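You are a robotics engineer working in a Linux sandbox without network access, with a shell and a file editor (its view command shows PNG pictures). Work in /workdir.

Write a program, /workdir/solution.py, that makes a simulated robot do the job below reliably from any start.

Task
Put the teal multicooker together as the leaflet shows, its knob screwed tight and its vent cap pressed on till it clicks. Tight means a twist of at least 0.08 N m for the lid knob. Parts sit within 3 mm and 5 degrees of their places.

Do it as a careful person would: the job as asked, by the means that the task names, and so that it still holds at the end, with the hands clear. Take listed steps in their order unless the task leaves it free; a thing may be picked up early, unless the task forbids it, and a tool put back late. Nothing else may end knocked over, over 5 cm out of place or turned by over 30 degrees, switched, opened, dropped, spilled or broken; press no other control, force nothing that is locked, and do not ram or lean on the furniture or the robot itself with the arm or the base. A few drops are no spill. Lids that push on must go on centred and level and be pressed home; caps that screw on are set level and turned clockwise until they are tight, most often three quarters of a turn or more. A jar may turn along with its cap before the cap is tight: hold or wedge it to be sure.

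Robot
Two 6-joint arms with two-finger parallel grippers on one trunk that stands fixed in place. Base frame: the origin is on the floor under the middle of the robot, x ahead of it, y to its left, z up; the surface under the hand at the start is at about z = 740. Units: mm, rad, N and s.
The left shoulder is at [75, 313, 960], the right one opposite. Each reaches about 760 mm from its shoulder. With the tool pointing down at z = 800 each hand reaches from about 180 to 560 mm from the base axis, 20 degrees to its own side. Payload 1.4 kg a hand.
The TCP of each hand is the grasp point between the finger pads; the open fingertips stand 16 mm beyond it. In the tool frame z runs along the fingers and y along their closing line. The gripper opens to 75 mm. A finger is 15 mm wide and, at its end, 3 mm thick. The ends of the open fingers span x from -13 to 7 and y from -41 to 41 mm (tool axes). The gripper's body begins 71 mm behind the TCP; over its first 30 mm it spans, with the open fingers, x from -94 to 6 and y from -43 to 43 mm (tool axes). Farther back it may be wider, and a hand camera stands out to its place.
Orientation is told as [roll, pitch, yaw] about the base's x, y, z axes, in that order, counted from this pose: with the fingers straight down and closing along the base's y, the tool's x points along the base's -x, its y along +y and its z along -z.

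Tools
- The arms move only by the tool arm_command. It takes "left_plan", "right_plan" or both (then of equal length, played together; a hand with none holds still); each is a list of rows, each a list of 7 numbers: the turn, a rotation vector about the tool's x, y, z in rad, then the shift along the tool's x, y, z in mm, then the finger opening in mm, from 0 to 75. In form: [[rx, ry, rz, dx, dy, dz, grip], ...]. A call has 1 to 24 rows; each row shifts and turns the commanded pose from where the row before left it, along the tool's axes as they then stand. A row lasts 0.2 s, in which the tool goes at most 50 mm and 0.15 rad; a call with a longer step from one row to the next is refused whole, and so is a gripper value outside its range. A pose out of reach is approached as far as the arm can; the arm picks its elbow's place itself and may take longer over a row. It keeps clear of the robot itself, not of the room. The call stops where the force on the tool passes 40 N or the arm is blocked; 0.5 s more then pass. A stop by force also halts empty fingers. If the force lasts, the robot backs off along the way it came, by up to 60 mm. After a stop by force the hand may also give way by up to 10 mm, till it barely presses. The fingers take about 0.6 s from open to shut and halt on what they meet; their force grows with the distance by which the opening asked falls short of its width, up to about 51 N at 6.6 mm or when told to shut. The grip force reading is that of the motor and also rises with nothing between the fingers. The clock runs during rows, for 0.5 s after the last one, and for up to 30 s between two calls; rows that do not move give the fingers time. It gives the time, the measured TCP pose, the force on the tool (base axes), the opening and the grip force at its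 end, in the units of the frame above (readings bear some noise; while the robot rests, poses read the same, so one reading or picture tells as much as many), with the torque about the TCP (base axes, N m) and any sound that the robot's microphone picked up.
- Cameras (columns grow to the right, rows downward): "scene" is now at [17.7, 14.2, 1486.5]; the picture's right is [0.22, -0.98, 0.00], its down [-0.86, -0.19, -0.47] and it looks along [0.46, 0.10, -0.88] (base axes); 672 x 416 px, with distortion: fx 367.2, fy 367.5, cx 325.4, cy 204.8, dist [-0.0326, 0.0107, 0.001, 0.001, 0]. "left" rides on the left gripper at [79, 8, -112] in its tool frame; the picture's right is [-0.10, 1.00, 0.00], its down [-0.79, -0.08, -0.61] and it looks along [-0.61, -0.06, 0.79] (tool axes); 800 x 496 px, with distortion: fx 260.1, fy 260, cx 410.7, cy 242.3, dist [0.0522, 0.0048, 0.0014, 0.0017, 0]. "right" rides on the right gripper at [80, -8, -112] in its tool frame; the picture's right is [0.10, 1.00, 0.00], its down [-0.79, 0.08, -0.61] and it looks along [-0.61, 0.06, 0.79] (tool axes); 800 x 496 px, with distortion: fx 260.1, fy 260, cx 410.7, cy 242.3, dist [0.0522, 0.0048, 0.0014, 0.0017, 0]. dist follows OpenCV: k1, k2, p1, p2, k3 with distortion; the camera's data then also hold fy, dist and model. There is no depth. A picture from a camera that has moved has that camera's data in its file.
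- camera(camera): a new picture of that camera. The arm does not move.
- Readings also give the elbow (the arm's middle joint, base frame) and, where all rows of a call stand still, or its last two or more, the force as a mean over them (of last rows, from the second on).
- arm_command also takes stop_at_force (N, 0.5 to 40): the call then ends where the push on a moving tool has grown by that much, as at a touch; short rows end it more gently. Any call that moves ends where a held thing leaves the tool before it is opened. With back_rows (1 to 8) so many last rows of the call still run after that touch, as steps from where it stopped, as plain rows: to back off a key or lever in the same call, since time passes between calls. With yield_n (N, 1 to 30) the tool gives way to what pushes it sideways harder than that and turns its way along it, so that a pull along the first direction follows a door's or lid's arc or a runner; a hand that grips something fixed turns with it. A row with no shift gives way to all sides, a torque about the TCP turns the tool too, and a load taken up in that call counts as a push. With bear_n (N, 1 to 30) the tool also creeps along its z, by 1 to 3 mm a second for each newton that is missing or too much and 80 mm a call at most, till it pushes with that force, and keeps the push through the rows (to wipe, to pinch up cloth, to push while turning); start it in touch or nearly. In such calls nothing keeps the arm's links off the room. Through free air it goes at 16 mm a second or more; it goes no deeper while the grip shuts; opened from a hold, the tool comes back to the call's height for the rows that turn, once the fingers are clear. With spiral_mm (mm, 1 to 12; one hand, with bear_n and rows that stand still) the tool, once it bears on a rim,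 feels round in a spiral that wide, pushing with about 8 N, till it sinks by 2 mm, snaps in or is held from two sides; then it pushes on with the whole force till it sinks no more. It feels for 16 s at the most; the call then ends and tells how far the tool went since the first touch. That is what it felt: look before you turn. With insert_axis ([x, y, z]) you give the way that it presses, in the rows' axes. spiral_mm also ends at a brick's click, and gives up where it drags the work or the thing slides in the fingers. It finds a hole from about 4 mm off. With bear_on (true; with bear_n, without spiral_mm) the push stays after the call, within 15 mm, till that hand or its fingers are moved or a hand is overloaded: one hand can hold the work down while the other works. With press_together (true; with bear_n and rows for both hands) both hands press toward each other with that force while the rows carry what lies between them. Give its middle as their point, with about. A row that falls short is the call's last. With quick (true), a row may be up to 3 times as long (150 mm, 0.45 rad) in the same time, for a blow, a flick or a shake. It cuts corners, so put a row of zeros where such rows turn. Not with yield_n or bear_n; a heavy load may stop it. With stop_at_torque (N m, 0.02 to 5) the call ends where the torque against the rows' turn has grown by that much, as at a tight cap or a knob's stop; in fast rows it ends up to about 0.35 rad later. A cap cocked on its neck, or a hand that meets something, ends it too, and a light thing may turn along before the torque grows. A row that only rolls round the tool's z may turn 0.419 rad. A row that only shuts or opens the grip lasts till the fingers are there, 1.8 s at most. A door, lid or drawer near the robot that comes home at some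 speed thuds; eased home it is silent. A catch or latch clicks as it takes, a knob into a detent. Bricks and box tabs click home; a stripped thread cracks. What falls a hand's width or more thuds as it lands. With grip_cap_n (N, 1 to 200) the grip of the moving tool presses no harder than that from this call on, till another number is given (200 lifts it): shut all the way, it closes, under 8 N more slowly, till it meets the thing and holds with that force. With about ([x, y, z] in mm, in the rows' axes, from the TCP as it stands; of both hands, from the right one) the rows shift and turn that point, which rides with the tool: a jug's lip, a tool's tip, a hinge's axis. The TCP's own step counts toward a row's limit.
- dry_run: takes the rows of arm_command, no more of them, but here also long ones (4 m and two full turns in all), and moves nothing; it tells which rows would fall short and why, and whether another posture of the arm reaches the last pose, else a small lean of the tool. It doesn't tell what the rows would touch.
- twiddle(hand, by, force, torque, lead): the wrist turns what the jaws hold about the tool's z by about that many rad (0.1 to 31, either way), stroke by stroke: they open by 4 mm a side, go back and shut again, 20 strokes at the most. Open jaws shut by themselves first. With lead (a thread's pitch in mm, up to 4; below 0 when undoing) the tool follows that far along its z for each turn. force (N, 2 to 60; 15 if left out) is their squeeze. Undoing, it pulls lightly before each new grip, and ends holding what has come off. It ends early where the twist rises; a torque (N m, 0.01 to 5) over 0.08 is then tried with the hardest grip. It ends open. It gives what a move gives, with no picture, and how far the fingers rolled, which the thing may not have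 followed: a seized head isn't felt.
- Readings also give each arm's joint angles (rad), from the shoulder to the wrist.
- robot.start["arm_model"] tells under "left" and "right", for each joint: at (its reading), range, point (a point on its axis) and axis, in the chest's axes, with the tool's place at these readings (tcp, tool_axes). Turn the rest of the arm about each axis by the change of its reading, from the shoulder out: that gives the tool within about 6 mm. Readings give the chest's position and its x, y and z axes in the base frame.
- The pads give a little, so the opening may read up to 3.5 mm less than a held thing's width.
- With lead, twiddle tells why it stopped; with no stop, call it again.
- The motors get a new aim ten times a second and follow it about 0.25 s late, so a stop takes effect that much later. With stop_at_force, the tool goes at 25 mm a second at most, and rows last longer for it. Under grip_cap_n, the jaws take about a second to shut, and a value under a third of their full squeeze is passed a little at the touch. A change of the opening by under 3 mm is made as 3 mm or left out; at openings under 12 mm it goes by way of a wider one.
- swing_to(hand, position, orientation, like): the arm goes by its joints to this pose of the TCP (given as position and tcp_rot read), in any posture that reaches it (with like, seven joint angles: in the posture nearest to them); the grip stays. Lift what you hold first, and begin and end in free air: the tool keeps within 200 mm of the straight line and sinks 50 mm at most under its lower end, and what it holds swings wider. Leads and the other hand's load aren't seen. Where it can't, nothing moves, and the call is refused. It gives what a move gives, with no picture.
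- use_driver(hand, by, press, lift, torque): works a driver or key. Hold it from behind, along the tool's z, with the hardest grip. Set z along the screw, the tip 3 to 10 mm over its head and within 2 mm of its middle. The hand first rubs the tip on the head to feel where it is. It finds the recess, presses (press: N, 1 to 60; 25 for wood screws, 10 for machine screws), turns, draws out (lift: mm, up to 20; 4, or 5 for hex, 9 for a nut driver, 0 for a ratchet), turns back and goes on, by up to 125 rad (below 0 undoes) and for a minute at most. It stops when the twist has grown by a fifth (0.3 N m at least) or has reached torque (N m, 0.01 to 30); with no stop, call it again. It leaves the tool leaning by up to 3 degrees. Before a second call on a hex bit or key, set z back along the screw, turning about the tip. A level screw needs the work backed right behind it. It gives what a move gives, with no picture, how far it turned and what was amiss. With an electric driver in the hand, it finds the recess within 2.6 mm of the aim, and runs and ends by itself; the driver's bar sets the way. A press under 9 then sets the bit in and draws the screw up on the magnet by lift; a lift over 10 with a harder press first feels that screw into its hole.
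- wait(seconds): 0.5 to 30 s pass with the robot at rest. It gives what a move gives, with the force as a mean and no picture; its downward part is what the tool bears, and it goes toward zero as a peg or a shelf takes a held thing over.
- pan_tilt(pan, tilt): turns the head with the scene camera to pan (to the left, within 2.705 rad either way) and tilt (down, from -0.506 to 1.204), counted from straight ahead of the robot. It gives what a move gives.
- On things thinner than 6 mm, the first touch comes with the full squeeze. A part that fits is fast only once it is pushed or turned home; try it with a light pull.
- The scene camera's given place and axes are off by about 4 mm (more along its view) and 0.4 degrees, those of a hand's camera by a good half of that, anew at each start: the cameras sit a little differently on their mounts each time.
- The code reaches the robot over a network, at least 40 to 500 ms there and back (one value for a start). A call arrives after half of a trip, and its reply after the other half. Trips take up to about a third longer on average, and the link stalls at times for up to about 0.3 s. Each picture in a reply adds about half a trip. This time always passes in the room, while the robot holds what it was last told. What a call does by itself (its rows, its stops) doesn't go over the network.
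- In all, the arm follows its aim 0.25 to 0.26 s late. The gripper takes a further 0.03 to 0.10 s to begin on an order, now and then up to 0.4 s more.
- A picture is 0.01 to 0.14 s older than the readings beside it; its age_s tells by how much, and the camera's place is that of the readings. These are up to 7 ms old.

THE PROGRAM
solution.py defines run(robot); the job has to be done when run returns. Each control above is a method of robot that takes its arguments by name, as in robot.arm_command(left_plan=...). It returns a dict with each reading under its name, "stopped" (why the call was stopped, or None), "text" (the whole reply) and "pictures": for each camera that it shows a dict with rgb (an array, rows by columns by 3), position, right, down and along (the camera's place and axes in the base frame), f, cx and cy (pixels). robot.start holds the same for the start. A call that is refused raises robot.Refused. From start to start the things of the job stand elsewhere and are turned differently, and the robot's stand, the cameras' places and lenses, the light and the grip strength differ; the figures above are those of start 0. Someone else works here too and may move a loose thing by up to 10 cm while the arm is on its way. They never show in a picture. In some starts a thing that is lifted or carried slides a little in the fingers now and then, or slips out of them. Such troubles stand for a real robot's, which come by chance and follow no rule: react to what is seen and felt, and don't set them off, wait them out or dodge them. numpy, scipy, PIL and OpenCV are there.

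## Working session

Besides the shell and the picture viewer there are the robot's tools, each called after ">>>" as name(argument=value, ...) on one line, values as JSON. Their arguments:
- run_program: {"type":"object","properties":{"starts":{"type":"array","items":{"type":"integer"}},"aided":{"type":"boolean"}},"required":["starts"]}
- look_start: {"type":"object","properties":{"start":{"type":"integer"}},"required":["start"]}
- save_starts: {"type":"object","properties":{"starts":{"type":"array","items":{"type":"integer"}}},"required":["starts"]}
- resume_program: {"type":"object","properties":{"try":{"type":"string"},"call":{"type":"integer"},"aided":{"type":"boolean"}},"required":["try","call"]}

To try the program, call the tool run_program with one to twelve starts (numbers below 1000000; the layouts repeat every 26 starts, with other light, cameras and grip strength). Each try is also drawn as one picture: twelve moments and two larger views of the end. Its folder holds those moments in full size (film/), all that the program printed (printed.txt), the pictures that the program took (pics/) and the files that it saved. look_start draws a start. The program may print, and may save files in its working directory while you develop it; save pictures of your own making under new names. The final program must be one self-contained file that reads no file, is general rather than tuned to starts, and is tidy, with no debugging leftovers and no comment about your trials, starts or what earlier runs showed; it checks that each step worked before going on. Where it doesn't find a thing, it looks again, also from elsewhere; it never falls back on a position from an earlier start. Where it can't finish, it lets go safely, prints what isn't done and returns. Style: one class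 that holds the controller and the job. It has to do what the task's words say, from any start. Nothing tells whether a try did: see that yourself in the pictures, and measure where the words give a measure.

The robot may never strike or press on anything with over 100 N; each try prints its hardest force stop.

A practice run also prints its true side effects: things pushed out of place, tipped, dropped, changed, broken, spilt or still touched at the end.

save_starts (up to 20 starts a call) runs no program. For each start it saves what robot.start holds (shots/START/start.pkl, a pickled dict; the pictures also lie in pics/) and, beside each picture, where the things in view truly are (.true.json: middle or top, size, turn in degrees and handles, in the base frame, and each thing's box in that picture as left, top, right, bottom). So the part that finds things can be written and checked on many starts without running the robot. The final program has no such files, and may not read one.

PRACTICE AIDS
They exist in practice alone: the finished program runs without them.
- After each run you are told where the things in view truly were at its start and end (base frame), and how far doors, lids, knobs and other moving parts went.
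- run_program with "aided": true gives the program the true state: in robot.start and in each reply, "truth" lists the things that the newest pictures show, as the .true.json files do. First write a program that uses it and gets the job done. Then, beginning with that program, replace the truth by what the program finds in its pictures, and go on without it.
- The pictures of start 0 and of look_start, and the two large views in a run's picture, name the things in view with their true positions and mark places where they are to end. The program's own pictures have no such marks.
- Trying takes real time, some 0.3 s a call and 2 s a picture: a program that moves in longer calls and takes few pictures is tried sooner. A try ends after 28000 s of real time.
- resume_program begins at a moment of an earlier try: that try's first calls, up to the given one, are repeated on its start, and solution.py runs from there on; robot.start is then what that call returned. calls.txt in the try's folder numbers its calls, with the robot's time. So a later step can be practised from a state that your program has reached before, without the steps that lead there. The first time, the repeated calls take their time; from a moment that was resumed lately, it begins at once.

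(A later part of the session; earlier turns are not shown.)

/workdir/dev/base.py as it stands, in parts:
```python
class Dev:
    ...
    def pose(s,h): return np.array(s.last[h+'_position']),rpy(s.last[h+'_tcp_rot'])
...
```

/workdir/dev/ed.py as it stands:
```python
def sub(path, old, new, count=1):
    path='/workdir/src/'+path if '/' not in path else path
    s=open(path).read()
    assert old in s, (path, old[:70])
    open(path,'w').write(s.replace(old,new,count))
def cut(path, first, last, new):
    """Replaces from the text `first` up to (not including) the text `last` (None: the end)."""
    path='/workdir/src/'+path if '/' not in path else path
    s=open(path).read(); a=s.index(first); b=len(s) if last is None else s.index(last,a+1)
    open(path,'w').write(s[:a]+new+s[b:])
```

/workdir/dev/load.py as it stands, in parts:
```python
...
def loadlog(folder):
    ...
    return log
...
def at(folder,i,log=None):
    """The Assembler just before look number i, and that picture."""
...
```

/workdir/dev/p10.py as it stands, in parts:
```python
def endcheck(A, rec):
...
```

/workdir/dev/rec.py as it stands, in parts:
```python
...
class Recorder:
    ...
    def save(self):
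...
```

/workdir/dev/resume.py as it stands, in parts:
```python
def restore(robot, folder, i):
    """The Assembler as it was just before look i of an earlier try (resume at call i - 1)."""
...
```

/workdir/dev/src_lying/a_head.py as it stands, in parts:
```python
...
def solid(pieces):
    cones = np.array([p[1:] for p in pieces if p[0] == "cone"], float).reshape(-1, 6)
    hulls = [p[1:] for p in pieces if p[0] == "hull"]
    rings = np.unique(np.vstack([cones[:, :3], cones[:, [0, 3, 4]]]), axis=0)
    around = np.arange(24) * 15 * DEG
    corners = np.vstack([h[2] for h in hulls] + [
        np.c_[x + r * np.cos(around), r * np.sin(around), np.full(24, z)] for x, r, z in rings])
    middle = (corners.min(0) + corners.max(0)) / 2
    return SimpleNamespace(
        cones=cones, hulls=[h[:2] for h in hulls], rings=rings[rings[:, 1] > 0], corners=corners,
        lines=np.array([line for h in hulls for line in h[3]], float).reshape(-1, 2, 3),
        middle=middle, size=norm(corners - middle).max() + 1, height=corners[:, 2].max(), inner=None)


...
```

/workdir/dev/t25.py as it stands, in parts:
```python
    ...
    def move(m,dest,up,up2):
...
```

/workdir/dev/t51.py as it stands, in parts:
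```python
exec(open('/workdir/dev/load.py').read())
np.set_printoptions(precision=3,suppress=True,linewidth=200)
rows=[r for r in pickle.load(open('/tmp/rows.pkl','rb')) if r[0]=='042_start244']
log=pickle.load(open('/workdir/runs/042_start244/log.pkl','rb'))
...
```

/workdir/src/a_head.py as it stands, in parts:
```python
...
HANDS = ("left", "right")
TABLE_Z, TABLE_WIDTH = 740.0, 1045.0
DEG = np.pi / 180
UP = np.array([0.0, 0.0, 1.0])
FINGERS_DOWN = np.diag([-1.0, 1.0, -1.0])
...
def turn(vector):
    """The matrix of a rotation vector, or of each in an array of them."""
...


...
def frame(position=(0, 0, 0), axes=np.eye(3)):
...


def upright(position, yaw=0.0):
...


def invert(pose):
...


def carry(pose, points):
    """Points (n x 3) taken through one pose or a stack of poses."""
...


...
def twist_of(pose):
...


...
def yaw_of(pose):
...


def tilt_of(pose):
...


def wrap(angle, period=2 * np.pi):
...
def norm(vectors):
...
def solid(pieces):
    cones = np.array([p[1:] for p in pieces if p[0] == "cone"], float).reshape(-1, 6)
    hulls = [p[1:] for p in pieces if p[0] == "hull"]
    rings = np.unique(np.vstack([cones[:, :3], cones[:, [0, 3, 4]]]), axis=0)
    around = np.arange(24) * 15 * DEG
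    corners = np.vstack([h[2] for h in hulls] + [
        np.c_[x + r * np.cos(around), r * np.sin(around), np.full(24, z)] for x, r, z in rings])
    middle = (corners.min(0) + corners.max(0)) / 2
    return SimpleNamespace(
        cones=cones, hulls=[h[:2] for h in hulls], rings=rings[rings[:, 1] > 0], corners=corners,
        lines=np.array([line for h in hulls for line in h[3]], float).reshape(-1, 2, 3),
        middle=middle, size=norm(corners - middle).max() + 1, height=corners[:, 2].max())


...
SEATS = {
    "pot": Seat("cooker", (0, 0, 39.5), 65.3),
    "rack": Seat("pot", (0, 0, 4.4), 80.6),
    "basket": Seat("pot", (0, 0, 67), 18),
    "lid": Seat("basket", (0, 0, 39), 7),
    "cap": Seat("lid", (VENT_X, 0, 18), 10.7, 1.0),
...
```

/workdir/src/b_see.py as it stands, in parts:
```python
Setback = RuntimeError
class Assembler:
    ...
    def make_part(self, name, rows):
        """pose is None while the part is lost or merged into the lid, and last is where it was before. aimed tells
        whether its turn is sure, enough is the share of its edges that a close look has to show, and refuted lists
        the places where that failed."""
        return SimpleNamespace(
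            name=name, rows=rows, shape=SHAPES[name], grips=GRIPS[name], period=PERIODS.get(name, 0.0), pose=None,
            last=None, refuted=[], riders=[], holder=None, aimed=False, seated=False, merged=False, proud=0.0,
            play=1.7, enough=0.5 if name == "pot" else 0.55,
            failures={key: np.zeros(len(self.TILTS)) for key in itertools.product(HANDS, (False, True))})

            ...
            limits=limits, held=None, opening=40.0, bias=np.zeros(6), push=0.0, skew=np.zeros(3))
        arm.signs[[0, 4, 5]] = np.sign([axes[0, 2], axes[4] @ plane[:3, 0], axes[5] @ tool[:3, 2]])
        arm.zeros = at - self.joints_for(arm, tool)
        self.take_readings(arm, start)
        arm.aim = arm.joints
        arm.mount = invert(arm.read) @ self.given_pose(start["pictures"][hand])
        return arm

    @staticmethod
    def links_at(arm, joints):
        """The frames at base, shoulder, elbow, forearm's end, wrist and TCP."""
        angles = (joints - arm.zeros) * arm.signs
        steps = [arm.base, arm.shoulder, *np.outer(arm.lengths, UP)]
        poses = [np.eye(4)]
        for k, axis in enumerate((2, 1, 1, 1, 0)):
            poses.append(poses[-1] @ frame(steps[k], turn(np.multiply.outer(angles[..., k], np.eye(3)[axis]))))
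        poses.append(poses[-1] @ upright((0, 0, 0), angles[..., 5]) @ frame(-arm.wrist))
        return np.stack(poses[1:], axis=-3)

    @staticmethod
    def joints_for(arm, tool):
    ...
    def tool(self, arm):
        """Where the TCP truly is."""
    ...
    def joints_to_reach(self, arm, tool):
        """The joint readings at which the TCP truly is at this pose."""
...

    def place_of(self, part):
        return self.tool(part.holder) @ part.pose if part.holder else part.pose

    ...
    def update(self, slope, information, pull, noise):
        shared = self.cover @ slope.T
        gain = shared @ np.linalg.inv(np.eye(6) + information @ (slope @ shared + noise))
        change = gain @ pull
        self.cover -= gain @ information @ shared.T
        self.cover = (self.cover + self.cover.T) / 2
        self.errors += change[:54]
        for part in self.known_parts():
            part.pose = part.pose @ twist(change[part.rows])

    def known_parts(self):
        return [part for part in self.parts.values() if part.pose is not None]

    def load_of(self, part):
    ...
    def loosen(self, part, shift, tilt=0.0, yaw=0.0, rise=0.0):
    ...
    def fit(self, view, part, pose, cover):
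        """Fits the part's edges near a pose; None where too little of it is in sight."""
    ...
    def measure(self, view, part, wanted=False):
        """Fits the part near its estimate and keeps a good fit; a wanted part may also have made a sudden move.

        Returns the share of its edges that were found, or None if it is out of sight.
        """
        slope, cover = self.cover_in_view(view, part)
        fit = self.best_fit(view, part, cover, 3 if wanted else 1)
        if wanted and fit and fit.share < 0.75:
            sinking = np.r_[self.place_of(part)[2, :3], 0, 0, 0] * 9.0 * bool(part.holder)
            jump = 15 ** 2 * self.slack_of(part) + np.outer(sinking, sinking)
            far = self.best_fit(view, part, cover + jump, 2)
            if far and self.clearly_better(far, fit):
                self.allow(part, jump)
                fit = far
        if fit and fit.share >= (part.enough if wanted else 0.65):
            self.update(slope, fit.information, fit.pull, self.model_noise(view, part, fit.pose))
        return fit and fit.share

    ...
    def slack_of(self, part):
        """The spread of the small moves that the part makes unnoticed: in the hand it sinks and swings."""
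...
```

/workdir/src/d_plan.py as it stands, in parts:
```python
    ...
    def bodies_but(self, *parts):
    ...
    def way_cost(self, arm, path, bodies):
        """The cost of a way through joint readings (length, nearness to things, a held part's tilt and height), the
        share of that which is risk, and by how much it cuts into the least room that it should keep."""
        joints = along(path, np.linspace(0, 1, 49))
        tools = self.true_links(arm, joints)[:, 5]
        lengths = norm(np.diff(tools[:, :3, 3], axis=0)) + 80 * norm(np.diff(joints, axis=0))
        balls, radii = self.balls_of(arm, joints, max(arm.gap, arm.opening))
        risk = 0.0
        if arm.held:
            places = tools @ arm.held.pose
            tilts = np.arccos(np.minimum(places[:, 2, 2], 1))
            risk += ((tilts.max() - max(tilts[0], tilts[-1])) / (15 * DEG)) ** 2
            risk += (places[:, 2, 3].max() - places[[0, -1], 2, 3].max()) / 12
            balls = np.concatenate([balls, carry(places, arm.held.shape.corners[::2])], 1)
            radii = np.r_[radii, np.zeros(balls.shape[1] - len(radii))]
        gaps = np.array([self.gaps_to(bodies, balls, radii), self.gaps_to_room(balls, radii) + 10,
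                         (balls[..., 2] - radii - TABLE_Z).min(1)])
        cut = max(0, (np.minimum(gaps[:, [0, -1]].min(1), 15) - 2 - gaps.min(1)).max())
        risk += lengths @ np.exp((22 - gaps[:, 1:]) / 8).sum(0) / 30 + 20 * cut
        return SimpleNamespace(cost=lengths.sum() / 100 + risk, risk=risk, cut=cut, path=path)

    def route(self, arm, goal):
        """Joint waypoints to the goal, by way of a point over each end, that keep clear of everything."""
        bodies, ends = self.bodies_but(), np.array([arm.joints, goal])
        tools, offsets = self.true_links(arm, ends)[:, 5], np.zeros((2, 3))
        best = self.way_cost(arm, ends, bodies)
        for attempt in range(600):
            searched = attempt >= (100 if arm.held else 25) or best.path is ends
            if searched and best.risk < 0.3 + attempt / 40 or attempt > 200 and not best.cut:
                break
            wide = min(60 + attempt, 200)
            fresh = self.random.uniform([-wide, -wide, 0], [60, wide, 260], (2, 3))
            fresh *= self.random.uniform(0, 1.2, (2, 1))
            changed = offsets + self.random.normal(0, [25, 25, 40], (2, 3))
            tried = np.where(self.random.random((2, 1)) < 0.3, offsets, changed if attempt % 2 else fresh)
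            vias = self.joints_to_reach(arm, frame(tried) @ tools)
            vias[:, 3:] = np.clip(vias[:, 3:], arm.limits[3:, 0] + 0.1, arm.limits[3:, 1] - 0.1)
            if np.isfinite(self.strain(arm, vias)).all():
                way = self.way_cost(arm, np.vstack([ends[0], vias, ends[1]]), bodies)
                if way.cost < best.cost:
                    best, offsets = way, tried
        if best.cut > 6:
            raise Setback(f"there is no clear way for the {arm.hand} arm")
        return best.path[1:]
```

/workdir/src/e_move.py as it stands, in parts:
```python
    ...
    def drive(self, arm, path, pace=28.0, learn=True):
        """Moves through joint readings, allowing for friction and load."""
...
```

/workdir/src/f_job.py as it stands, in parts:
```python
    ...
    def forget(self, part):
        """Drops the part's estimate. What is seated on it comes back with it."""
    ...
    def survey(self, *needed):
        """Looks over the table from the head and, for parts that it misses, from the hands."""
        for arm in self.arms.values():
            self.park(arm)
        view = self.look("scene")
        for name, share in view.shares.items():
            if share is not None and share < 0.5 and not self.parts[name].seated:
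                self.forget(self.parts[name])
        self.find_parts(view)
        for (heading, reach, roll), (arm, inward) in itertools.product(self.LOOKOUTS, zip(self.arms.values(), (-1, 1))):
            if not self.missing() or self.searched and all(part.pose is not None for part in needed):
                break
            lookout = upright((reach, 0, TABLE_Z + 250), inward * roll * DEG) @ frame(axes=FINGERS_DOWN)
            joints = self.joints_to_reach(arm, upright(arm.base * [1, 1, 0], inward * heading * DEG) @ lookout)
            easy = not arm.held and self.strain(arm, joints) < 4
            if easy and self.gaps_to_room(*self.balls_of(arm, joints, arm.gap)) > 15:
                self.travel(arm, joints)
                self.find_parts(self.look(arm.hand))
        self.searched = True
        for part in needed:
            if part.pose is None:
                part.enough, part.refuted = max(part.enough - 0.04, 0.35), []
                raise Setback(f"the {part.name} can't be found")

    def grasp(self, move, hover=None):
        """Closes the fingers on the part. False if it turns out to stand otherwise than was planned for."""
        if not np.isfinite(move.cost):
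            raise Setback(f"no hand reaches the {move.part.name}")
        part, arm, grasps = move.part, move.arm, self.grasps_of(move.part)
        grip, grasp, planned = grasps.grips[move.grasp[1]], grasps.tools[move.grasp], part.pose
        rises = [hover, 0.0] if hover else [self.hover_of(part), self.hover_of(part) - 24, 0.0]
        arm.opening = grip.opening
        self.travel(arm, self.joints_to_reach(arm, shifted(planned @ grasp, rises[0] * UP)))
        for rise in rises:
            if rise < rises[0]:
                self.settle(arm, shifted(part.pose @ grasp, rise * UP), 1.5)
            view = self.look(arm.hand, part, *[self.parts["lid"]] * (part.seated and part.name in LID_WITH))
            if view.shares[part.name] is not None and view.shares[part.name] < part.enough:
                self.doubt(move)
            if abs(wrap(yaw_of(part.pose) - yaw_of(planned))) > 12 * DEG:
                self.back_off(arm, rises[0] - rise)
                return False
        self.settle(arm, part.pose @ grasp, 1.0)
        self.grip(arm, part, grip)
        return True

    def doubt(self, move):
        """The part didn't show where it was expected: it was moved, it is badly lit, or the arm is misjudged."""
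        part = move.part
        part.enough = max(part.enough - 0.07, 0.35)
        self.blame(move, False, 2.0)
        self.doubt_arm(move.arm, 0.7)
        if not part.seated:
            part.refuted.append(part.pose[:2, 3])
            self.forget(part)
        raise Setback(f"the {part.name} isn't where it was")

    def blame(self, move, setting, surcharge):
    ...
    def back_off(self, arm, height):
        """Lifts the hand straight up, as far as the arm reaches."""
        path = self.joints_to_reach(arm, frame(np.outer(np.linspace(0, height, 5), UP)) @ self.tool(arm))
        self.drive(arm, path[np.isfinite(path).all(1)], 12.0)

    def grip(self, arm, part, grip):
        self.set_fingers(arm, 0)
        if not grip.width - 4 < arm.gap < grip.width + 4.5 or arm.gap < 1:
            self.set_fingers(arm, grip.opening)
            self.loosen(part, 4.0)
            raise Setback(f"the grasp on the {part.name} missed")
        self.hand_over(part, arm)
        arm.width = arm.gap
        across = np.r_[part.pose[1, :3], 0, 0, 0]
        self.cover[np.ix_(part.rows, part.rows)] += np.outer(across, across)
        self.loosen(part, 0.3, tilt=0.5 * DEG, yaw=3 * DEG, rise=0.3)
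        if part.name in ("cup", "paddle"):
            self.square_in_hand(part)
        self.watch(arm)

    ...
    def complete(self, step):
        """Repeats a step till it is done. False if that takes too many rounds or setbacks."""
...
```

View /workdir/runs/042_start244/film.png

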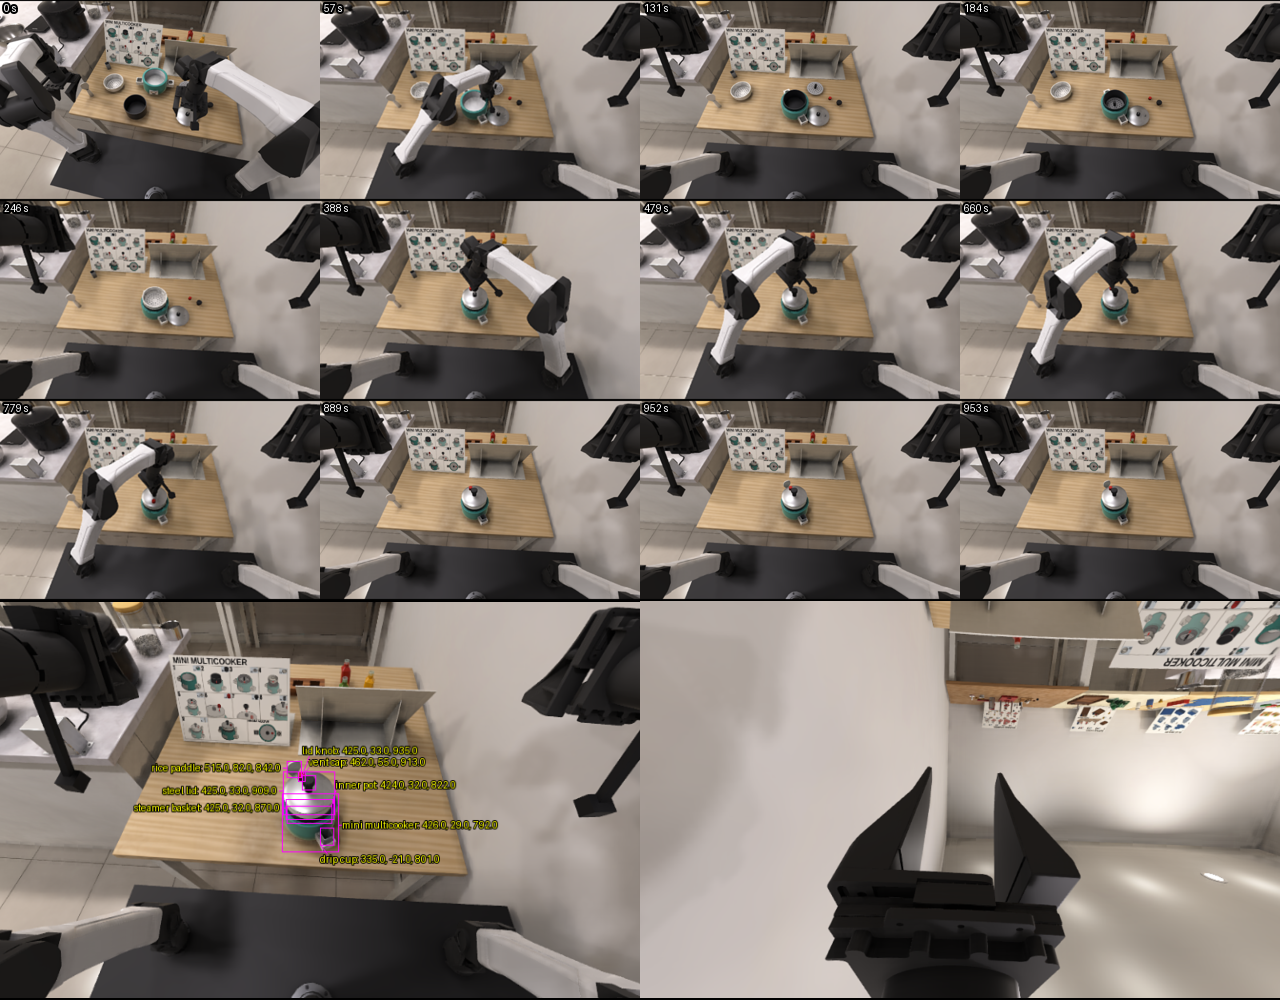

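```bash
cd /workdir && cat > dev/t52.py <<'E'
exec(open('/workdir/dev/load.py').read())
np.set_printoptions(precision=3,suppress=True,linewidth=200)
rows=pickle.load(open('/tmp/rows.pkl','rb'))
err={}
for d in sorted({r[0] for r in rows}):
    f=sorted(glob.glob(f'/workdir/runs/{d}/s*.pkl'))[-1]
    err[d]=pickle.load(open(f,'rb'))['errors']
print(err['042_start244'][:6])
for d in sorted(err):
  for h in HANDS:
    R=[r for r in rows if r[0]==d and r[2]==h and r[5]>0 and r[3][3]>1.40]
    if R:
        o=err[d][24*HANDS.index(h)+3]
        w=max(R,key=lambda r:r[3][3]-r[4][3])
        print(d,h,len(R),'offset %.3f'%o,'max aim %.3f max meas %.3f'%(max(r[3][3] for r in R),max(r[4][3] for r in R)),'worst lag %.3f at aim %.3f elbow %.2f'%(w[3][3]-w[4][3],w[3][3],w[3][2]), 'true max %.3f'%(o+max(r[4][3] for r in R)))
E
python3 dev/t52.py
```

```text
[-0.     0.018 -0.004  0.101  0.005  0.019]
038_start160 left 13 offset -0.010 max aim 1.446 max meas 1.443 worst lag 0.007 at aim 1.438 elbow 1.34 true max 1.433
038_start162 left 18 offset 0.075 max aim 1.455 max meas 1.447 worst lag 0.020 at aim 1.443 elbow 1.07 true max 1.522
038_start167 left 8 offset 0.020 max aim 1.441 max meas 1.438 worst lag 0.006 at aim 1.439 elbow 1.34 true max 1.458
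038_start185 left 20 offset 0.018 max aim 1.494 max meas 1.493 worst lag 0.015 at aim 1.480 elbow 0.95 true max 1.511
039_start209 left 22 offset -0.027 max aim 1.526 max meas 1.532 worst lag 0.011 at aim 1.418 elbow 1.30 true max 1.504
039_start221 left 26 offset 0.004 max aim 1.507 max meas 1.485 worst lag 0.022 at aim 1.507 elbow 0.65 true max 1.489
039_start222 left 16 offset 0.046 max aim 1.479 max meas 1.471 worst lag 0.015 at aim 1.439 elbow 1.11 true max 1.517
039_start223 left 8 offset -0.000 max aim 1.441 max meas 1.442 worst lag 0.008 at aim 1.441 elbow 1.46 true max 1.442
039_start224 left 8 offset 0.029 max aim 1.440 max meas 1.440 worst lag 0.002 at aim 1.440 elbow 1.29 true max 1.469
039_start225 left 8 offset -0.042 max aim 1.439 max meas 1.444 worst lag 0.001 at aim 1.436 elbow 1.39 true max 1.403
039_start227 left 4 offset 0.064 max aim 1.433 max meas 1.438 worst lag -0.002 at aim 1.403 elbow 1.47 true max 1.503
039_start228 left 17 offset -0.057 max aim 1.446 max meas 1.458 worst lag 0.000 at aim 1.432 elbow 1.39 true max 1.400
039_start229 left 26 offset 0.007 max aim 1.457 max meas 1.446 worst lag 0.021 at aim 1.451 elbow 1.03 true max 1.452
039_start229 right 5 offset -0.009 max aim 1.492 max meas 1.488 worst lag 0.007 at aim 1.490 elbow 1.47 true max 1.479
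039_start230 left 8 offset 0.038 max aim 1.463 max meas 1.440 worst lag 0.024 at aim 1.463 elbow 1.19 true max 1.478
039_start231 left 9 offset -0.034 max aim 1.441 max meas 1.445 worst lag 0.003 at aim 1.436 elbow 1.55 true max 1.411
039_start233 left 23 offset 0.018 max aim 1.505 max meas 1.488 worst lag 0.024 at aim 1.505 elbow 0.94 true max 1.505
042_start241 right 16 offset -0.043 max aim 1.525 max meas 1.535 worst lag 0.001 at aim 1.403 elbow 1.65 true max 1.492
042_start243 left 21 offset -0.004 max aim 1.487 max meas 1.481 worst lag 0.011 at aim 1.436 elbow 1.09 true max 1.478
042_start244 left 35 offset 0.101 max aim 1.526 max meas 1.450 worst lag 0.234 at aim 1.526 elbow 0.37 true max 1.551
042_start247 left 8 offset 0.002 max aim 1.439 max meas 1.444 worst lag -0.001 at aim 1.436 elbow 1.39 true max 1.446
042_start250 left 10 offset 0.031 max aim 1.449 max meas 1.444 worst lag 0.012 at aim 1.439 elbow 1.19 true max 1.474
042_start251 left 10 offset -0.048 max aim 1.442 max meas 1.439 worst lag 0.006 at aim 1.442 elbow 1.35 true max 1.390
042_start251 right 1 offset 0.036 max aim 1.477 max meas 1.472 worst lag 0.005 at aim 1.477 elbow 0.75 true max 1.508
042_start254 left 18 offset -0.058 max aim 1.523 max meas 1.521 worst lag 0.014 at aim 1.433 elbow 0.92 true max 1.463
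042_start255 left 17 offset 0.004 max aim 1.489 max meas 1.486 worst lag 0.003 at aim 1.427 elbow 0.93 true max 1.491
042_start256 left 8 offset 0.036 max aim 1.435 max meas 1.442 worst lag -0.003 at aim 1.428 elbow 1.36 true max 1.478
042_start257 left 9 offset -0.033 max aim 1.438 max meas 1.442 worst lag 0.003 at aim 1.401 elbow 1.47 true max 1.409
```

```bash
cd /workdir && cp -r src dev/src_042 && cat dev/ed.py && grep -n "limits" src/*.py && grep -vE "^ *[0-9]+ +(slide|travel|fingers)" runs/042_start241/trace.txt | sed -n 1,200p | cut -c1-230 | tail -60
```

```text
def sub(path, old, new, count=1):
    path='/workdir/src/'+path if '/' not in path else path
    s=open(path).read()
    assert old in s, (path, old[:70])
    open(path,'w').write(s.replace(old,new,count))
def cut(path, first, last, new):
    """Replaces from the text `first` up to (not including) the text `last` (None: the end)."""
    path='/workdir/src/'+path if '/' not in path else path
    s=open(path).read(); a=s.index(first); b=len(s) if last is None else s.index(last,a+1)
    open(path,'w').write(s[:a]+new+s[b:])
src/b_see.py:36:        at, limits, points, axes = (np.array(model[key], float)[joints] for key in ("at", "range", "point", "axis"))
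src/b_see.py:49:            limits=limits, held=None, opening=40.0, bias=np.zeros(6), push=0.0, skew=np.zeros(3))
src/d_plan.py:54:        margin = np.minimum(joints - arm.limits[:, 0], arm.limits[:, 1] - joints)
src/d_plan.py:304:            vias[:, 3:] = np.clip(vias[:, 3:], arm.limits[3:, 0] + 0.1, arm.limits[3:, 1] - 0.1)
src/e_move.py:76:        aims = np.clip(path + arm.bias + arm.push * self.give(arm, path), *(arm.limits + [0.01, -0.01]).T)
175 RECOVER Setback: the rack can't be found.
178 look scene coo0.79 pot0.86 lid0.89 bas0.85 pad0.95 cup0.99 cap0.99 
178 FOUND scene rack [ 477.8 -100.4  740. ] yaw 0 share 0.72 [468.0, -97.0, 779.0]
178 ONSEAT scene knob None False
178 TAKE rack left cost 4.8 heading 345 kind 0 tilt 32 spot None yaw 45 t 136
180 look left rac0.29  | rack [ 477.8 -100.4  740. ]  ERR [  9.8  -3.4 -10. ] ttilt 20
180 FORGET rack
180 RECOVER Setback: the rack isn't where it was.
183 look scene coo0.79 pot0.86 lid0.88 bas0.85 pad0.95 cup0.99 cap0.99 
183 FOUND scene rack [ 477.5 -100.4  740. ] yaw 0 share 0.69 [468.0, -97.0, 779.0]
183 ONSEAT scene knob None False
185 look left coo0.77 pot0.85 pad0.93 bas0.89 lid0.87 rac0.40 
185 ONSEAT left knob None False
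188 look right coo0.71 lid0.73 pot0.72 rac0.54 bas0.57 
188 ONSEAT right knob None False
191 look left coo0.63 pot0.60 bas0.74 lid0.98 rac0.46 
191 ONSEAT left knob None False
194 look right coo0.68 pot0.77 lid0.82 rac0.63 
194 ONSEAT right knob None False
197 look left coo0.66 pot0.80 bas0.95 
197 ONSEAT left knob None False
200 look right lid0.81 rac0.56 
200 ONSEAT right knob None False
204 look left coo0.97 pot0.79 lid0.88 rac0.37 
204 ONSEAT left knob None False
209 look right coo0.60 pot0.92 bas0.71 pad0.78 cup0.93 
209 ONSEAT right knob None False
213 look left bas0.95 pad0.93 cup0.96 
213 ONSEAT left knob None False
216 look right  
216 ONSEAT right knob None False
219 look left coo0.68 pot0.80 lid0.87 rac0.31 bas0.54 
219 ONSEAT left knob None False
222 look right coo0.74 pot0.54 lid0.68 rac0.68 bas0.61 
222 ONSEAT right knob None False
222 TAKE rack right cost 6.6 heading 0 kind 0 tilt 40 spot None yaw 150 t 150
224 look right rac0.30  | rack [ 476.7 -101.4  740. ]  ERR [  8.7  -4.4 -10. ] ttilt 20
224 FORGET rack
224 RECOVER Setback: the rack isn't where it was.
227 look scene coo0.80 pot0.86 lid0.90 bas0.85 pad0.94 cup0.95 cap0.99 
227 ONSEAT scene rack None False
227 ONSEAT scene knob None False
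229 look left coo0.77 pot0.85 pad0.92 bas0.88 lid0.88 
229 ONSEAT left rack None False
229 ONSEAT left knob None False
232 look right coo0.72 lid0.77 pot0.74 bas0.60 
232 ONSEAT right rack None False
232 ONSEAT right knob None False
235 look left coo0.63 pot0.66 bas0.76 lid0.98 
235 ONSEAT left rack None False
235 ONSEAT left knob None False
238 look right coo0.69 pot0.77 lid0.85 
238 ONSEAT right rack None False
238 ONSEAT right knob None False
241 look left coo0.69 pot0.80 bas0.94 
241 ONSEAT left rack None False
241 ONSEAT left knob None False
244 look right lid0.81 
244 ONSEAT right rack None False
244 ONSEAT right knob None False
```

```bash
cd /workdir && grep -vE "^ *[0-9]+ +(slide)" runs/042_start241/trace.txt | grep -v ONSEAT | sed -n '/TAKE rack/,$p' | cut -c1-230 | head -50; grep -l "slipped" runs/0[2-4]*/printed.txt | wc -l; grep -H "slipped" runs/0[2-4]*/printed.txt | cut -c1-100
```

```text
 64 TAKE rack right cost 0.8 heading 0 kind 0 tilt 24 spot None yaw 150 t 83
 65   travel right [ 11.3  68.  149.8  54.6 151.7  10.4] bias [ 4.4  4.8 -4.8  2.7 -4.3  4. ]
 66 look right rac0.91 kno0.82  | rack [ 542.3 -247.5  740. ]  ERR [ 1.3 -3.5  4. ] ttilt 0
 68 look right rac0.95 kno0.78  | rack [ 542.3 -247.4  740. ]  ERR [ 1.3 -3.4  4. ] ttilt 0
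 71 look right rac0.96  | rack [ 542.2 -247.3  740. ]  ERR [ 1.2 -3.3  4. ] ttilt 0
 73   fingers 0 15.2
 74 look right rac0.96  | rack [ 542.  -246.6  739.8]  inhand [11.2  0.  36. ] [-0.1 -0.1  0. ] ERR [ 0.9 -3.5  3.8] ttilt 0
 77 look right rac0.94 kno0.76  | rack [ 541.7 -247.2  760.1]  inhand [11.2  0.1 36.1] [ 0.  -0.1  0.2] ERR [ 0.7 -5.3  4.1] ttilt 0
 77 INSERT rack
 78   TEXT stopped in row 17 (right hand): the held thing left the tool; the commanded pose is now the measured one ['stopped in row 17 (right hand): the held thing left the tool; the commanded pose is now the measured one']
 78 FORGET rack
 78 RECOVER Setback: the rack slipped out of the fingers.
 81 look scene coo0.79 pot0.90 lid0.88 bas0.85 pad0.94 cup0.99 kno0.20 cap0.99 
 81 FORGET knob
 81 FOUND scene rack [ 478.2 -100.9  740. ] yaw 0 share 0.68 [468.0, -97.0, 779.0]
 82   travel left [ -0.8  10.8 167.2 138.4 158.3  -2. ] bias [ 1.1 -7.5 18.  -9.2 -2.8  2.6]
 83 look left coo0.70 pot0.85 pad0.93 bas0.90 lid0.86 rac0.33 
 85   travel right [  3.4  13.5 164.5 141.  153.8   2.3] bias [-0.6  0.1  3.9 -1.7  0.6  1.2]
 86 look right coo0.72 lid0.79 pot0.66 rac0.54 bas0.58 
 88   travel left [ 76.8   9.1 169.  138.2 158.4  -2.9] bias [ 6.  -1.  11.2 -7.3 -4.   5.9]
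 89 look left coo0.68 pot0.81 bas0.74 lid0.81 rac0.23 
 91   travel right [ 78.5  14.8 163.6 141.1 153.   -2. ] bias [ 2.5 -0.1  5.9 -4.6 -2.   1.9]
 92 look right coo0.65 pot0.99 lid0.83 rac0.59 
 94   travel left [  13.1   16.5  161.1  138.7  158.2 -127.8] bias [ 5.4 -1.9  9.9 -5.5 -4.9  6.1]
 95 look left coo0.64 pot0.86 bas0.94 
 97   travel right [  17.2   19.6  157.7  141.9  153.3 -124.1] bias [ 2.8  0.7  0.8 -1.8 -2.9  0.6]
 98 look right lid0.79 rac0.34 
101   travel left [  90.8   14.8  162.4  138.5  158.7 -128.6] bias [ 3.4 -2.5  7.2 -3.5 -4.1  1.3]
102 look left coo0.95 pot0.74 lid0.88 rac0.36 
106   travel right [  92.5   20.5  156.7  141.7  153.1 -127.3] bias [ 1.6  0.9  1.1 -2.2 -0.3 -0.2]
107 look right coo0.67 pot0.88 bas0.71 pad0.76 cup0.97 
110   travel left [-14.5  16.8 160.6 138.8 158.2 123.8] bias [ 5.2 -2.3  6.7 -2.4 -2.1  9.9]
111 look left bas0.90 pad0.94 cup0.96 
113   travel right [-10.2  18.1 159.8 140.9 153.2 127.7] bias [ 2.5 -0.8  4.  -4.2 -3.2  7.4]
114 look right  
116   travel left [ 63.   15.7 161.6 138.9 158.6 122.8] bias [ 6.4  4.1  0.4 -2.8 -1.2  7.1]
117 look left coo0.68 pot0.80 lid0.84 rac0.31 bas0.41 
119   travel right [ 65.2  19.6 157.9 141.1 153.8 124.6] bias [ 4.2  4.1 -2.7  0.6 -1.7  7.6]
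120 look right coo0.72 pot0.53 lid0.79 rac0.53 bas0.63 
120 TAKE rack left cost 2.8 heading 345 kind 0 tilt 32 spot None yaw 45 t 98
122   travel left [ 80.8 103.6  88.9  74.6 130.9  46.5] bias [  3.7  10.6 -14.1   3.5  -5.3   5.3]
123 look left rac0.28  | rack [ 478.4 -100.8  740. ]  ERR [ 10.4  -3.8 -10. ] ttilt 20
123 FORGET rack
123 RECOVER Setback: the rack isn't where it was.
126 look scene coo0.79 pot0.88 lid0.87 bas0.85 pad0.95 cup0.99 cap0.99 
126 FOUND scene rack [ 477.6 -100.7  740. ] yaw 0 share 0.67 [468.0, -97.0, 779.0]
127   travel left [ -0.7  10.4 167.9 137.9 158.3  -2. ] bias [-0.1 -2.1  5.3  0.6 -1.7  3.8]
128 look left coo0.78 pot0.84 pad0.89 bas0.89 lid0.87 rac0.37 
130   travel right [  3.4  11.8 167.2 139.5 153.4   1.5] bias [ 6.  -3.3  9.5 -2.7 -1.8  6.4]
131 look right coo0.70 lid0.78 pot0.79 rac0.52 bas0.58 
15
runs/020_start6/printed.txt:Setback: the paddle slipped out of the fingers.
runs/021_start6/printed.txt:Setback: the pot slipped out of the fingers.
runs/021_start6/printed.txt:Setback: the rack slipped out of the fingers.
runs/024_start13/printed.txt:Setback: the lid slipped out of the fingers.
runs/024_start14/printed.txt:Setback: the pot slipped out of the fingers.
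runs/034_start109/printed.txt:Setback: the pot slipped out of the fingers.
runs/034_start114/printed.txt:Setback: the rack slipped out of the fingers.
runs/034_start127/printed.txt:Setback: the cooker slipped out of the fingers.
runs/034_start127/printed.txt:Setback: the pot slipped out of the fingers.
runs/035_start160/printed.txt:Setback: the rack slipped out of the fingers.
runs/035_start160/printed.txt:Setback: the lid slipped out of the fingers.
runs/039_start225/printed.txt:Setback: the lid slipped out of the fingers.
runs/039_start229/printed.txt:Setback: the pot slipped out of the fingers.
runs/039_start229/printed.txt:Setback: the lid slipped out of the fingers.
runs/039_start230/printed.txt:Setback: the cooker slipped out of the fingers.
runs/040_start2002/printed.txt:Setback: the cooker slipped out of the fingers.
runs/040_start2005/printed.txt:Setback: the cooker slipped out of the fingers.
runs/042_start241/printed.txt:Setback: the rack slipped out of the fingers.
runs/042_start254/printed.txt:Setback: the lid slipped out of the fingers.
```

View /workdir/runs/042_start241/o180.jpg

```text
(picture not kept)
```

```bash
cd /workdir && grep -nE "FOUND|TABLE|FORGET|RECOVER" runs/042_start241/trace.txt | cut -c1-150 | head -50; cat > dev/t53.py <<'E'
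exec(open('/workdir/dev/load.py').read())
F='/workdir/runs/042_start241'; log=loadlog(F)
for i in (81+2,86,92,123,126+2,178+5,180,224):
    for rep in range(3):
        A,v=at(F,i,log); A.random=np.random.default_rng(rep); p=A.parts['rack']
        if p.pose is None: print(i,'none'); break
        A.loosen(p,8.0,tilt=12*DEG,rise=10.0)
        t=time.time(); s=A.measure(v,p,True)
        print(i,v.camera,s and round(s,2),carry(p.pose,[p.shape.middle])[0],'tilt %.1f'%(tilt_of(p.pose)/DEG),'%.1fs'%(time.time()-t))
E
python3 dev/t53.py
```

```text
2:  4 TABLE {'front': np.float64(210.0), 'right': np.float64(-545.0), 'left': np.float64(502.5)}
3:  4 FOUND scene rack [ 542.3 -254.7  740. ] yaw 0 share 0.99 [541.0, -244.0, 765.0]
4:  4 FOUND scene pot [358.7 338.4 740. ] yaw 0 share 0.84 [362.0, 343.0, 782.0]
5:  4 FOUND scene lid [ 349.5 -178.7  740. ] yaw 0 share 0.79 [351.0, -169.0, 763.0]
7:  4 FOUND scene cooker [459.9  59.1 740. ] yaw 5 share 0.83 [464.0, 65.0, 792.0]
8:  4 FOUND scene basket [535.2 281.3 740. ] yaw 0 share 0.85 [538.0, 285.0, 763.0]
9:  4 FOUND scene cap [ 378.7 -342.1  740. ] yaw 0 share 0.99 [379.0, -333.0, 749.0]
10:  4 FOUND scene knob [ 480.2 -106.9  740. ] yaw 0 share 1.00 [482.0, -101.0, 755.0]
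11:  4 FOUND scene paddle [490.5 428.6 740. ] yaw 31 share 0.96 [494.0, 432.0, 807.0]
12:  4 FOUND scene cup [575.2 412.9 740. ] yaw 69 share 0.99 [579.0, 417.0, 766.0]
99: 78 FORGET rack
100: 78 RECOVER Setback: the rack slipped out of the fingers.
102: 81 FORGET knob
103: 81 FOUND scene rack [ 478.2 -100.9  740. ] yaw 0 share 0.68 [468.0, -97.0, 779.0]
144:123 FORGET rack
145:123 RECOVER Setback: the rack isn't where it was.
147:126 FOUND scene rack [ 477.6 -100.7  740. ] yaw 0 share 0.67 [468.0, -97.0, 779.0]
154:131 FOUND right knob [ 204.6 -243.9  740. ] yaw 0 share 0.72 [504.0, -91.0, 755.0]
158:133 FORGET rack
159:133 RECOVER Setback: the rack isn't where it was.
161:136 FORGET knob
212:175 RECOVER Setback: the rack can't be found.
214:178 FOUND scene rack [ 477.8 -100.4  740. ] yaw 0 share 0.72 [468.0, -97.0, 779.0]
219:180 FORGET rack
220:180 RECOVER Setback: the rack isn't where it was.
222:183 FOUND scene rack [ 477.5 -100.4  740. ] yaw 0 share 0.69 [468.0, -97.0, 779.0]
263:224 FORGET rack
264:224 RECOVER Setback: the rack isn't where it was.
316:266 RECOVER Setback: the rack can't be found.
83 left 0.97 [ 466.9 -105.7  776.5] tilt 19.1 0.1s
83 left 0.97 [ 466.8 -105.5  776.6] tilt 19.1 0.1s
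83 left 0.99 [ 466.7 -105.4  776.7] tilt 19.1 0.1s
86 right 0.94 [ 462.9 -105.8  784.1] tilt 18.8 0.1s
86 right 0.95 [ 462.6 -105.9  784.1] tilt 18.7 0.1s
86 right 0.94 [ 462.8 -105.8  784.1] tilt 18.8 0.1s
92 right 0.96 [ 462.5 -100.7  783.6] tilt 19.6 0.1s
92 right 0.96 [ 462.5 -100.6  783.2] tilt 20.0 0.1s
92 right 0.96 [ 462.5 -100.6  783.2] tilt 19.9 0.1s
123 left 0.95 [ 467.2 -102.   785.5] tilt 19.8 0.2s
123 left 0.95 [ 467.2 -102.   785.5] tilt 19.8 0.2s
123 left 0.95 [ 467.2 -102.   785.5] tilt 19.8 0.1s
128 left 0.97 [ 468.  -103.4  771.7] tilt 18.8 0.1s
128 left 0.96 [ 468.  -103.2  772.1] tilt 18.7 0.1s
128 left 0.97 [ 467.9 -103.   772.4] tilt 18.8 0.1s
183 none
180 left 0.97 [ 468.3 -102.4  786.3] tilt 19.5 0.1s
180 left 0.97 [ 468.3 -102.4  786.3] tilt 19.4 0.1s
180 left 0.97 [ 468.3 -102.4  786.3] tilt 19.4 0.3s
224 right 0.89 [ 469.7 -103.9  785.3] tilt 19.3 0.1s
224 right 0.89 [ 469.7 -103.9  785.3] tilt 19.3 0.1s
224 right 0.89 [ 469.7 -103.9  785.4] tilt 19.2 0.1s
```

```bash
cd /workdir && python3 - <<'E'
exec(open('dev/ed.py').read())
# 1. true end stops
sub('b_see.py','''    def place_of(self, part):
''','''    def limits_of(self, arm):
        """The lowest and the highest joint readings: the true angles, too, have to stay in range."""
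        offsets = self.errors[arm.rows[:6]]
        return arm.limits[:, 0] - np.minimum(offsets, 0), arm.limits[:, 1] - np.maximum(offsets, 0)

    def place_of(self, part):
''')
sub('d_plan.py','''    @staticmethod
    def strain(arm, joints):
        """The cost of a posture: high near a joint's end or a straight elbow, endless beyond."""
        margin = np.minimum(joints - arm.limits[:, 0], arm.limits[:, 1] - joints)
''','''    def strain(self, arm, joints):
        """The cost of a posture: high near a joint's end or a straight elbow, endless beyond."""
        low, high = self.limits_of(arm)
        margin = np.minimum(joints - low, high - joints)
''')
sub('d_plan.py','''        bodies, ends = self.bodies_but(), np.array([arm.joints, goal])
''','''        bodies, ends, (low, high) = self.bodies_but(), np.array([arm.joints, goal]), self.limits_of(arm)
''')
sub('d_plan.py','arm.limits[3:, 0] + 0.1, arm.limits[3:, 1] - 0.1)','low[3:] + 0.1, high[3:] - 0.1)')
sub('f_job.py','''        self.drive(arm, path[np.isfinite(path).all(1)], 12.0)
''','''        low, high = self.limits_of(arm)
        path[0] = arm.joints.clip(low, high)
        self.drive(arm, path[((path >= low) & (path <= high)).all(1)], 12.0)
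''')
sub('f_job.py','''            lookout = upright((reach, 0, TABLE_Z + 250), inward * roll * DEG) @ frame(axes=FINGERS_DOWN)
''','''            lookout = frame((reach, 0, TABLE_Z + 250), turn((0, -0.12, 0)) @ turn(inward * roll * DEG * UP) @ FINGERS_DOWN)
''')
# 2. a fallen part may lie askew
sub('b_see.py','''            last=None, refuted=[], riders=[], holder=None, aimed=False, seated=False, merged=False, proud=0.0,
            play=1.7, enough''','''            last=None, refuted=[], riders=[], holder=None, aimed=False, seated=False, merged=False, fallen=False,
            proud=0.0, play=1.7, enough''')
sub('b_see.py','''        """Fits the part near its estimate and keeps a good fit; a wanted part may also have made a sudden move.
''','''        """Fits the part near its estimate and keeps a good fit. A wanted part may also have made a sudden move, and
        one that has fallen may lie askew on another.
''')
sub('b_see.py','''            jump = 15 ** 2 * self.slack_of(part) + np.outer(sinking, sinking)
''','''            jump = 15 ** 2 * self.slack_of(part) + np.outer(sinking, sinking)
            jump += part.fallen * np.diag([7, 7, 10, 12 * DEG, 12 * DEG, 0]) ** 2
''')
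sub('e_move.py','''        else:
            self.forget(part)
        raise Setback(f"the {part.name} slipped''','''        else:
            part.fallen = True
            self.forget(part)
        raise Setback(f"the {part.name} slipped''')
sub('f_job.py','''        arm.width = arm.gap
''','''        arm.width, part.fallen = arm.gap, False
''')
sub('f_job.py','''            if abs(wrap(yaw_of(part.pose) - yaw_of(planned))) > 12 * DEG:
''','''            if norm(twist_of(invert(planned) @ part.pose)[3:]) > 12 * DEG:
''')
E
grep -n "def girth" -B3 -A6 src/c_find.py; awk 'length>120' src/*.py
```

```text
148-
149-    def overlaps(self, part, pose):
150-        """Whether the part could not stand there because of a part that is known."""
151:        def girth(shape):
152-            return np.abs(shape.corners[shape.corners[:, 2] < 25, 1]).max()
153-
154-        return any(norm(other.pose[:2, 3] - pose[:2, 3]) < girth(part.shape) + girth(other.shape) - 8
155-                   for other in self.known_parts() if not other.holder and other is not part)
156-
157-    def adopt(self, view, part, fit):
            lookout = frame((reach, 0, TABLE_Z + 250), turn((0, -0.12, 0)) @ turn(inward * roll * DEG * UP) @ FINGERS_DOWN)
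```

```bash
cd /workdir && python3 - <<'E'
exec(open('dev/ed.py').read())
cut('f_job.py','''        path = self.joints_to_reach(arm, frame(np.outer(np.linspace(0, height, 5), UP))''','''
    def grip(''','''        path = self.joints_to_reach(arm, frame(np.outer(np.linspace(0, height, 5)[1:], UP)) @ self.tool(arm))
        low, high = self.limits_of(arm)
        self.drive(arm, [arm.joints, *path[((path > low) & (path < high)).all(1)]], 12.0)
''')
sub('f_job.py','''            lookout = frame((reach, 0, TABLE_Z + 250), turn((0, -0.12, 0)) @ turn(inward * roll * DEG * UP) @ FINGERS_DOWN)
''','''            axes = turn((0, -7 * DEG, 0)) @ turn(inward * roll * DEG * UP) @ FINGERS_DOWN
            lookout = frame((reach, 0, TABLE_Z + 250), axes)
''')
sub('c_find.py','''        def girth(shape):
            return np.abs(shape.corners[shape.corners[:, 2] < 25, 1]).max()

        return any(norm(other.pose[:2, 3] - pose[:2, 3]) < girth(part.shape) + girth(other.shape) - 8
''','''        return any(norm(other.pose[:2, 3] - pose[:2, 3]) < part.shape.girth + other.shape.girth - 8
''')
sub('a_head.py','''        middle=middle, size=norm(corners - middle).max() + 1, height=corners[:, 2].max())''',
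'''        middle=middle, size=norm(corners - middle).max() + 1, height=corners[:, 2].max(),
        girth=np.abs(corners[corners[:, 2] < 25, 1]).max())''')
sub('d_plan.py','''        """The cost of a way through joint readings (length, nearness to things, a held part's tilt and height), the
        share of that which is risk, and by how much it cuts into the least room that it should keep."""''',
'''        """The cost of a way through joint readings (length, nearness to things, a held part's tilt and height and the
        loose parts under it), the share of that which is risk, and how far it cuts into the room that it should keep.
        """''')
sub('d_plan.py','''            balls = np.concatenate([balls, carry(places, arm.held.shape.corners[::2])], 1)
''','''            for part in self.known_parts():
                if part.name in SEATS and not part.seated and not part.holder:
                    over = norm((places[1:] - part.pose)[:, :2, 3]) < arm.held.shape.girth + part.shape.girth + 10
                    risk += lengths @ over / 60
            balls = np.concatenate([balls, carry(places, arm.held.shape.corners[::2])], 1)
''')
E
awk 'length>120' src/*.py; cat > dev/p16.py <<'E'

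def run(robot):
    A, rec = restore(robot, "042_start241", 81)
    A.parts["rack"].fallen = True; A.searched = False
    try:
        steps = list(A.steps())[2:]
        while steps and A.complete(steps[0][1]):
            steps.pop(0)
        A.complete(A.empty_hands)
        print("left", [w for w, _ in steps])
        endcheck(A, rec)
    finally:
        rec.save()
E
sed -n '/^def run/q;p' dev/p10.py > /tmp/p10a.py; ./mk.sh dev/rec.py dev/dbg.py /tmp/p10a.py dev/resume.py dev/p16.py; sed -n 76,84p runs/042_start241/calls.txt | cut -c1-150
```

```text
2128 solution.py
76 161.2 s arm_command
77 161.3 s camera
78 166.4 s arm_command
79 167.6 s arm_command
80 171.4 s arm_command
81 171.5 s camera
82 175.7 s arm_command
83 175.8 s camera
84 180.5 s arm_command
```

>>> resume_program(try="042_start241", call=80, aided=true)

```text
start 241: the program ran to its end; ended at 994 s after 516 calls; force stops 0; side effects: none; picture: runs/043_start241/film.png
truly, at the start (base frame, mm): mini multicooker middle [464.0, 65.0, 792.0], turned 5.0 degrees; inner pot middle [362.0, 343.0, 782.0], turned 99.0 degrees; steam rack middle [541.0, -244.0, 765.0], turned -86.0 degrees; steamer basket middle [538.0, 285.0, 763.0], turned -96.0 degrees; steel lid middle [351.0, -169.0, 763.0], turned 27.0 degrees; drip cup middle [579.0, 417.0, 766.0], turned 154.0 degrees; rice paddle middle [494.0, 432.0, 807.0], turned -149.0 degrees; vent cap middle [379.0, -333.0, 749.0], turned -29.0 degrees; lid knob middle [482.0, -101.0, 755.0], turned -20.0 degrees; rice cooker cord middle [604.0, 688.0, 922.0]
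truly, at the end (base frame, mm): mini multicooker middle [330.0, 86.0, 792.0], turned -91.0 degrees; inner pot middle [333.0, 86.0, 822.0], turned 70.0 degrees; steamer basket middle [332.0, 87.0, 870.0], turned -112.0 degrees; steel lid middle [332.0, 87.0, 909.0], turned -91.0 degrees; drip cup middle [333.0, 189.0, 801.0], turned 0.0 degrees; rice paddle middle [332.0, -19.0, 842.0], turned -91.0 degrees; vent cap middle [331.0, 44.0, 913.0], turned 47.0 degrees; lid knob middle [332.0, 87.0, 935.0], turned 34.0 degrees
Setback: the cup isn't down in its place.
left []
```

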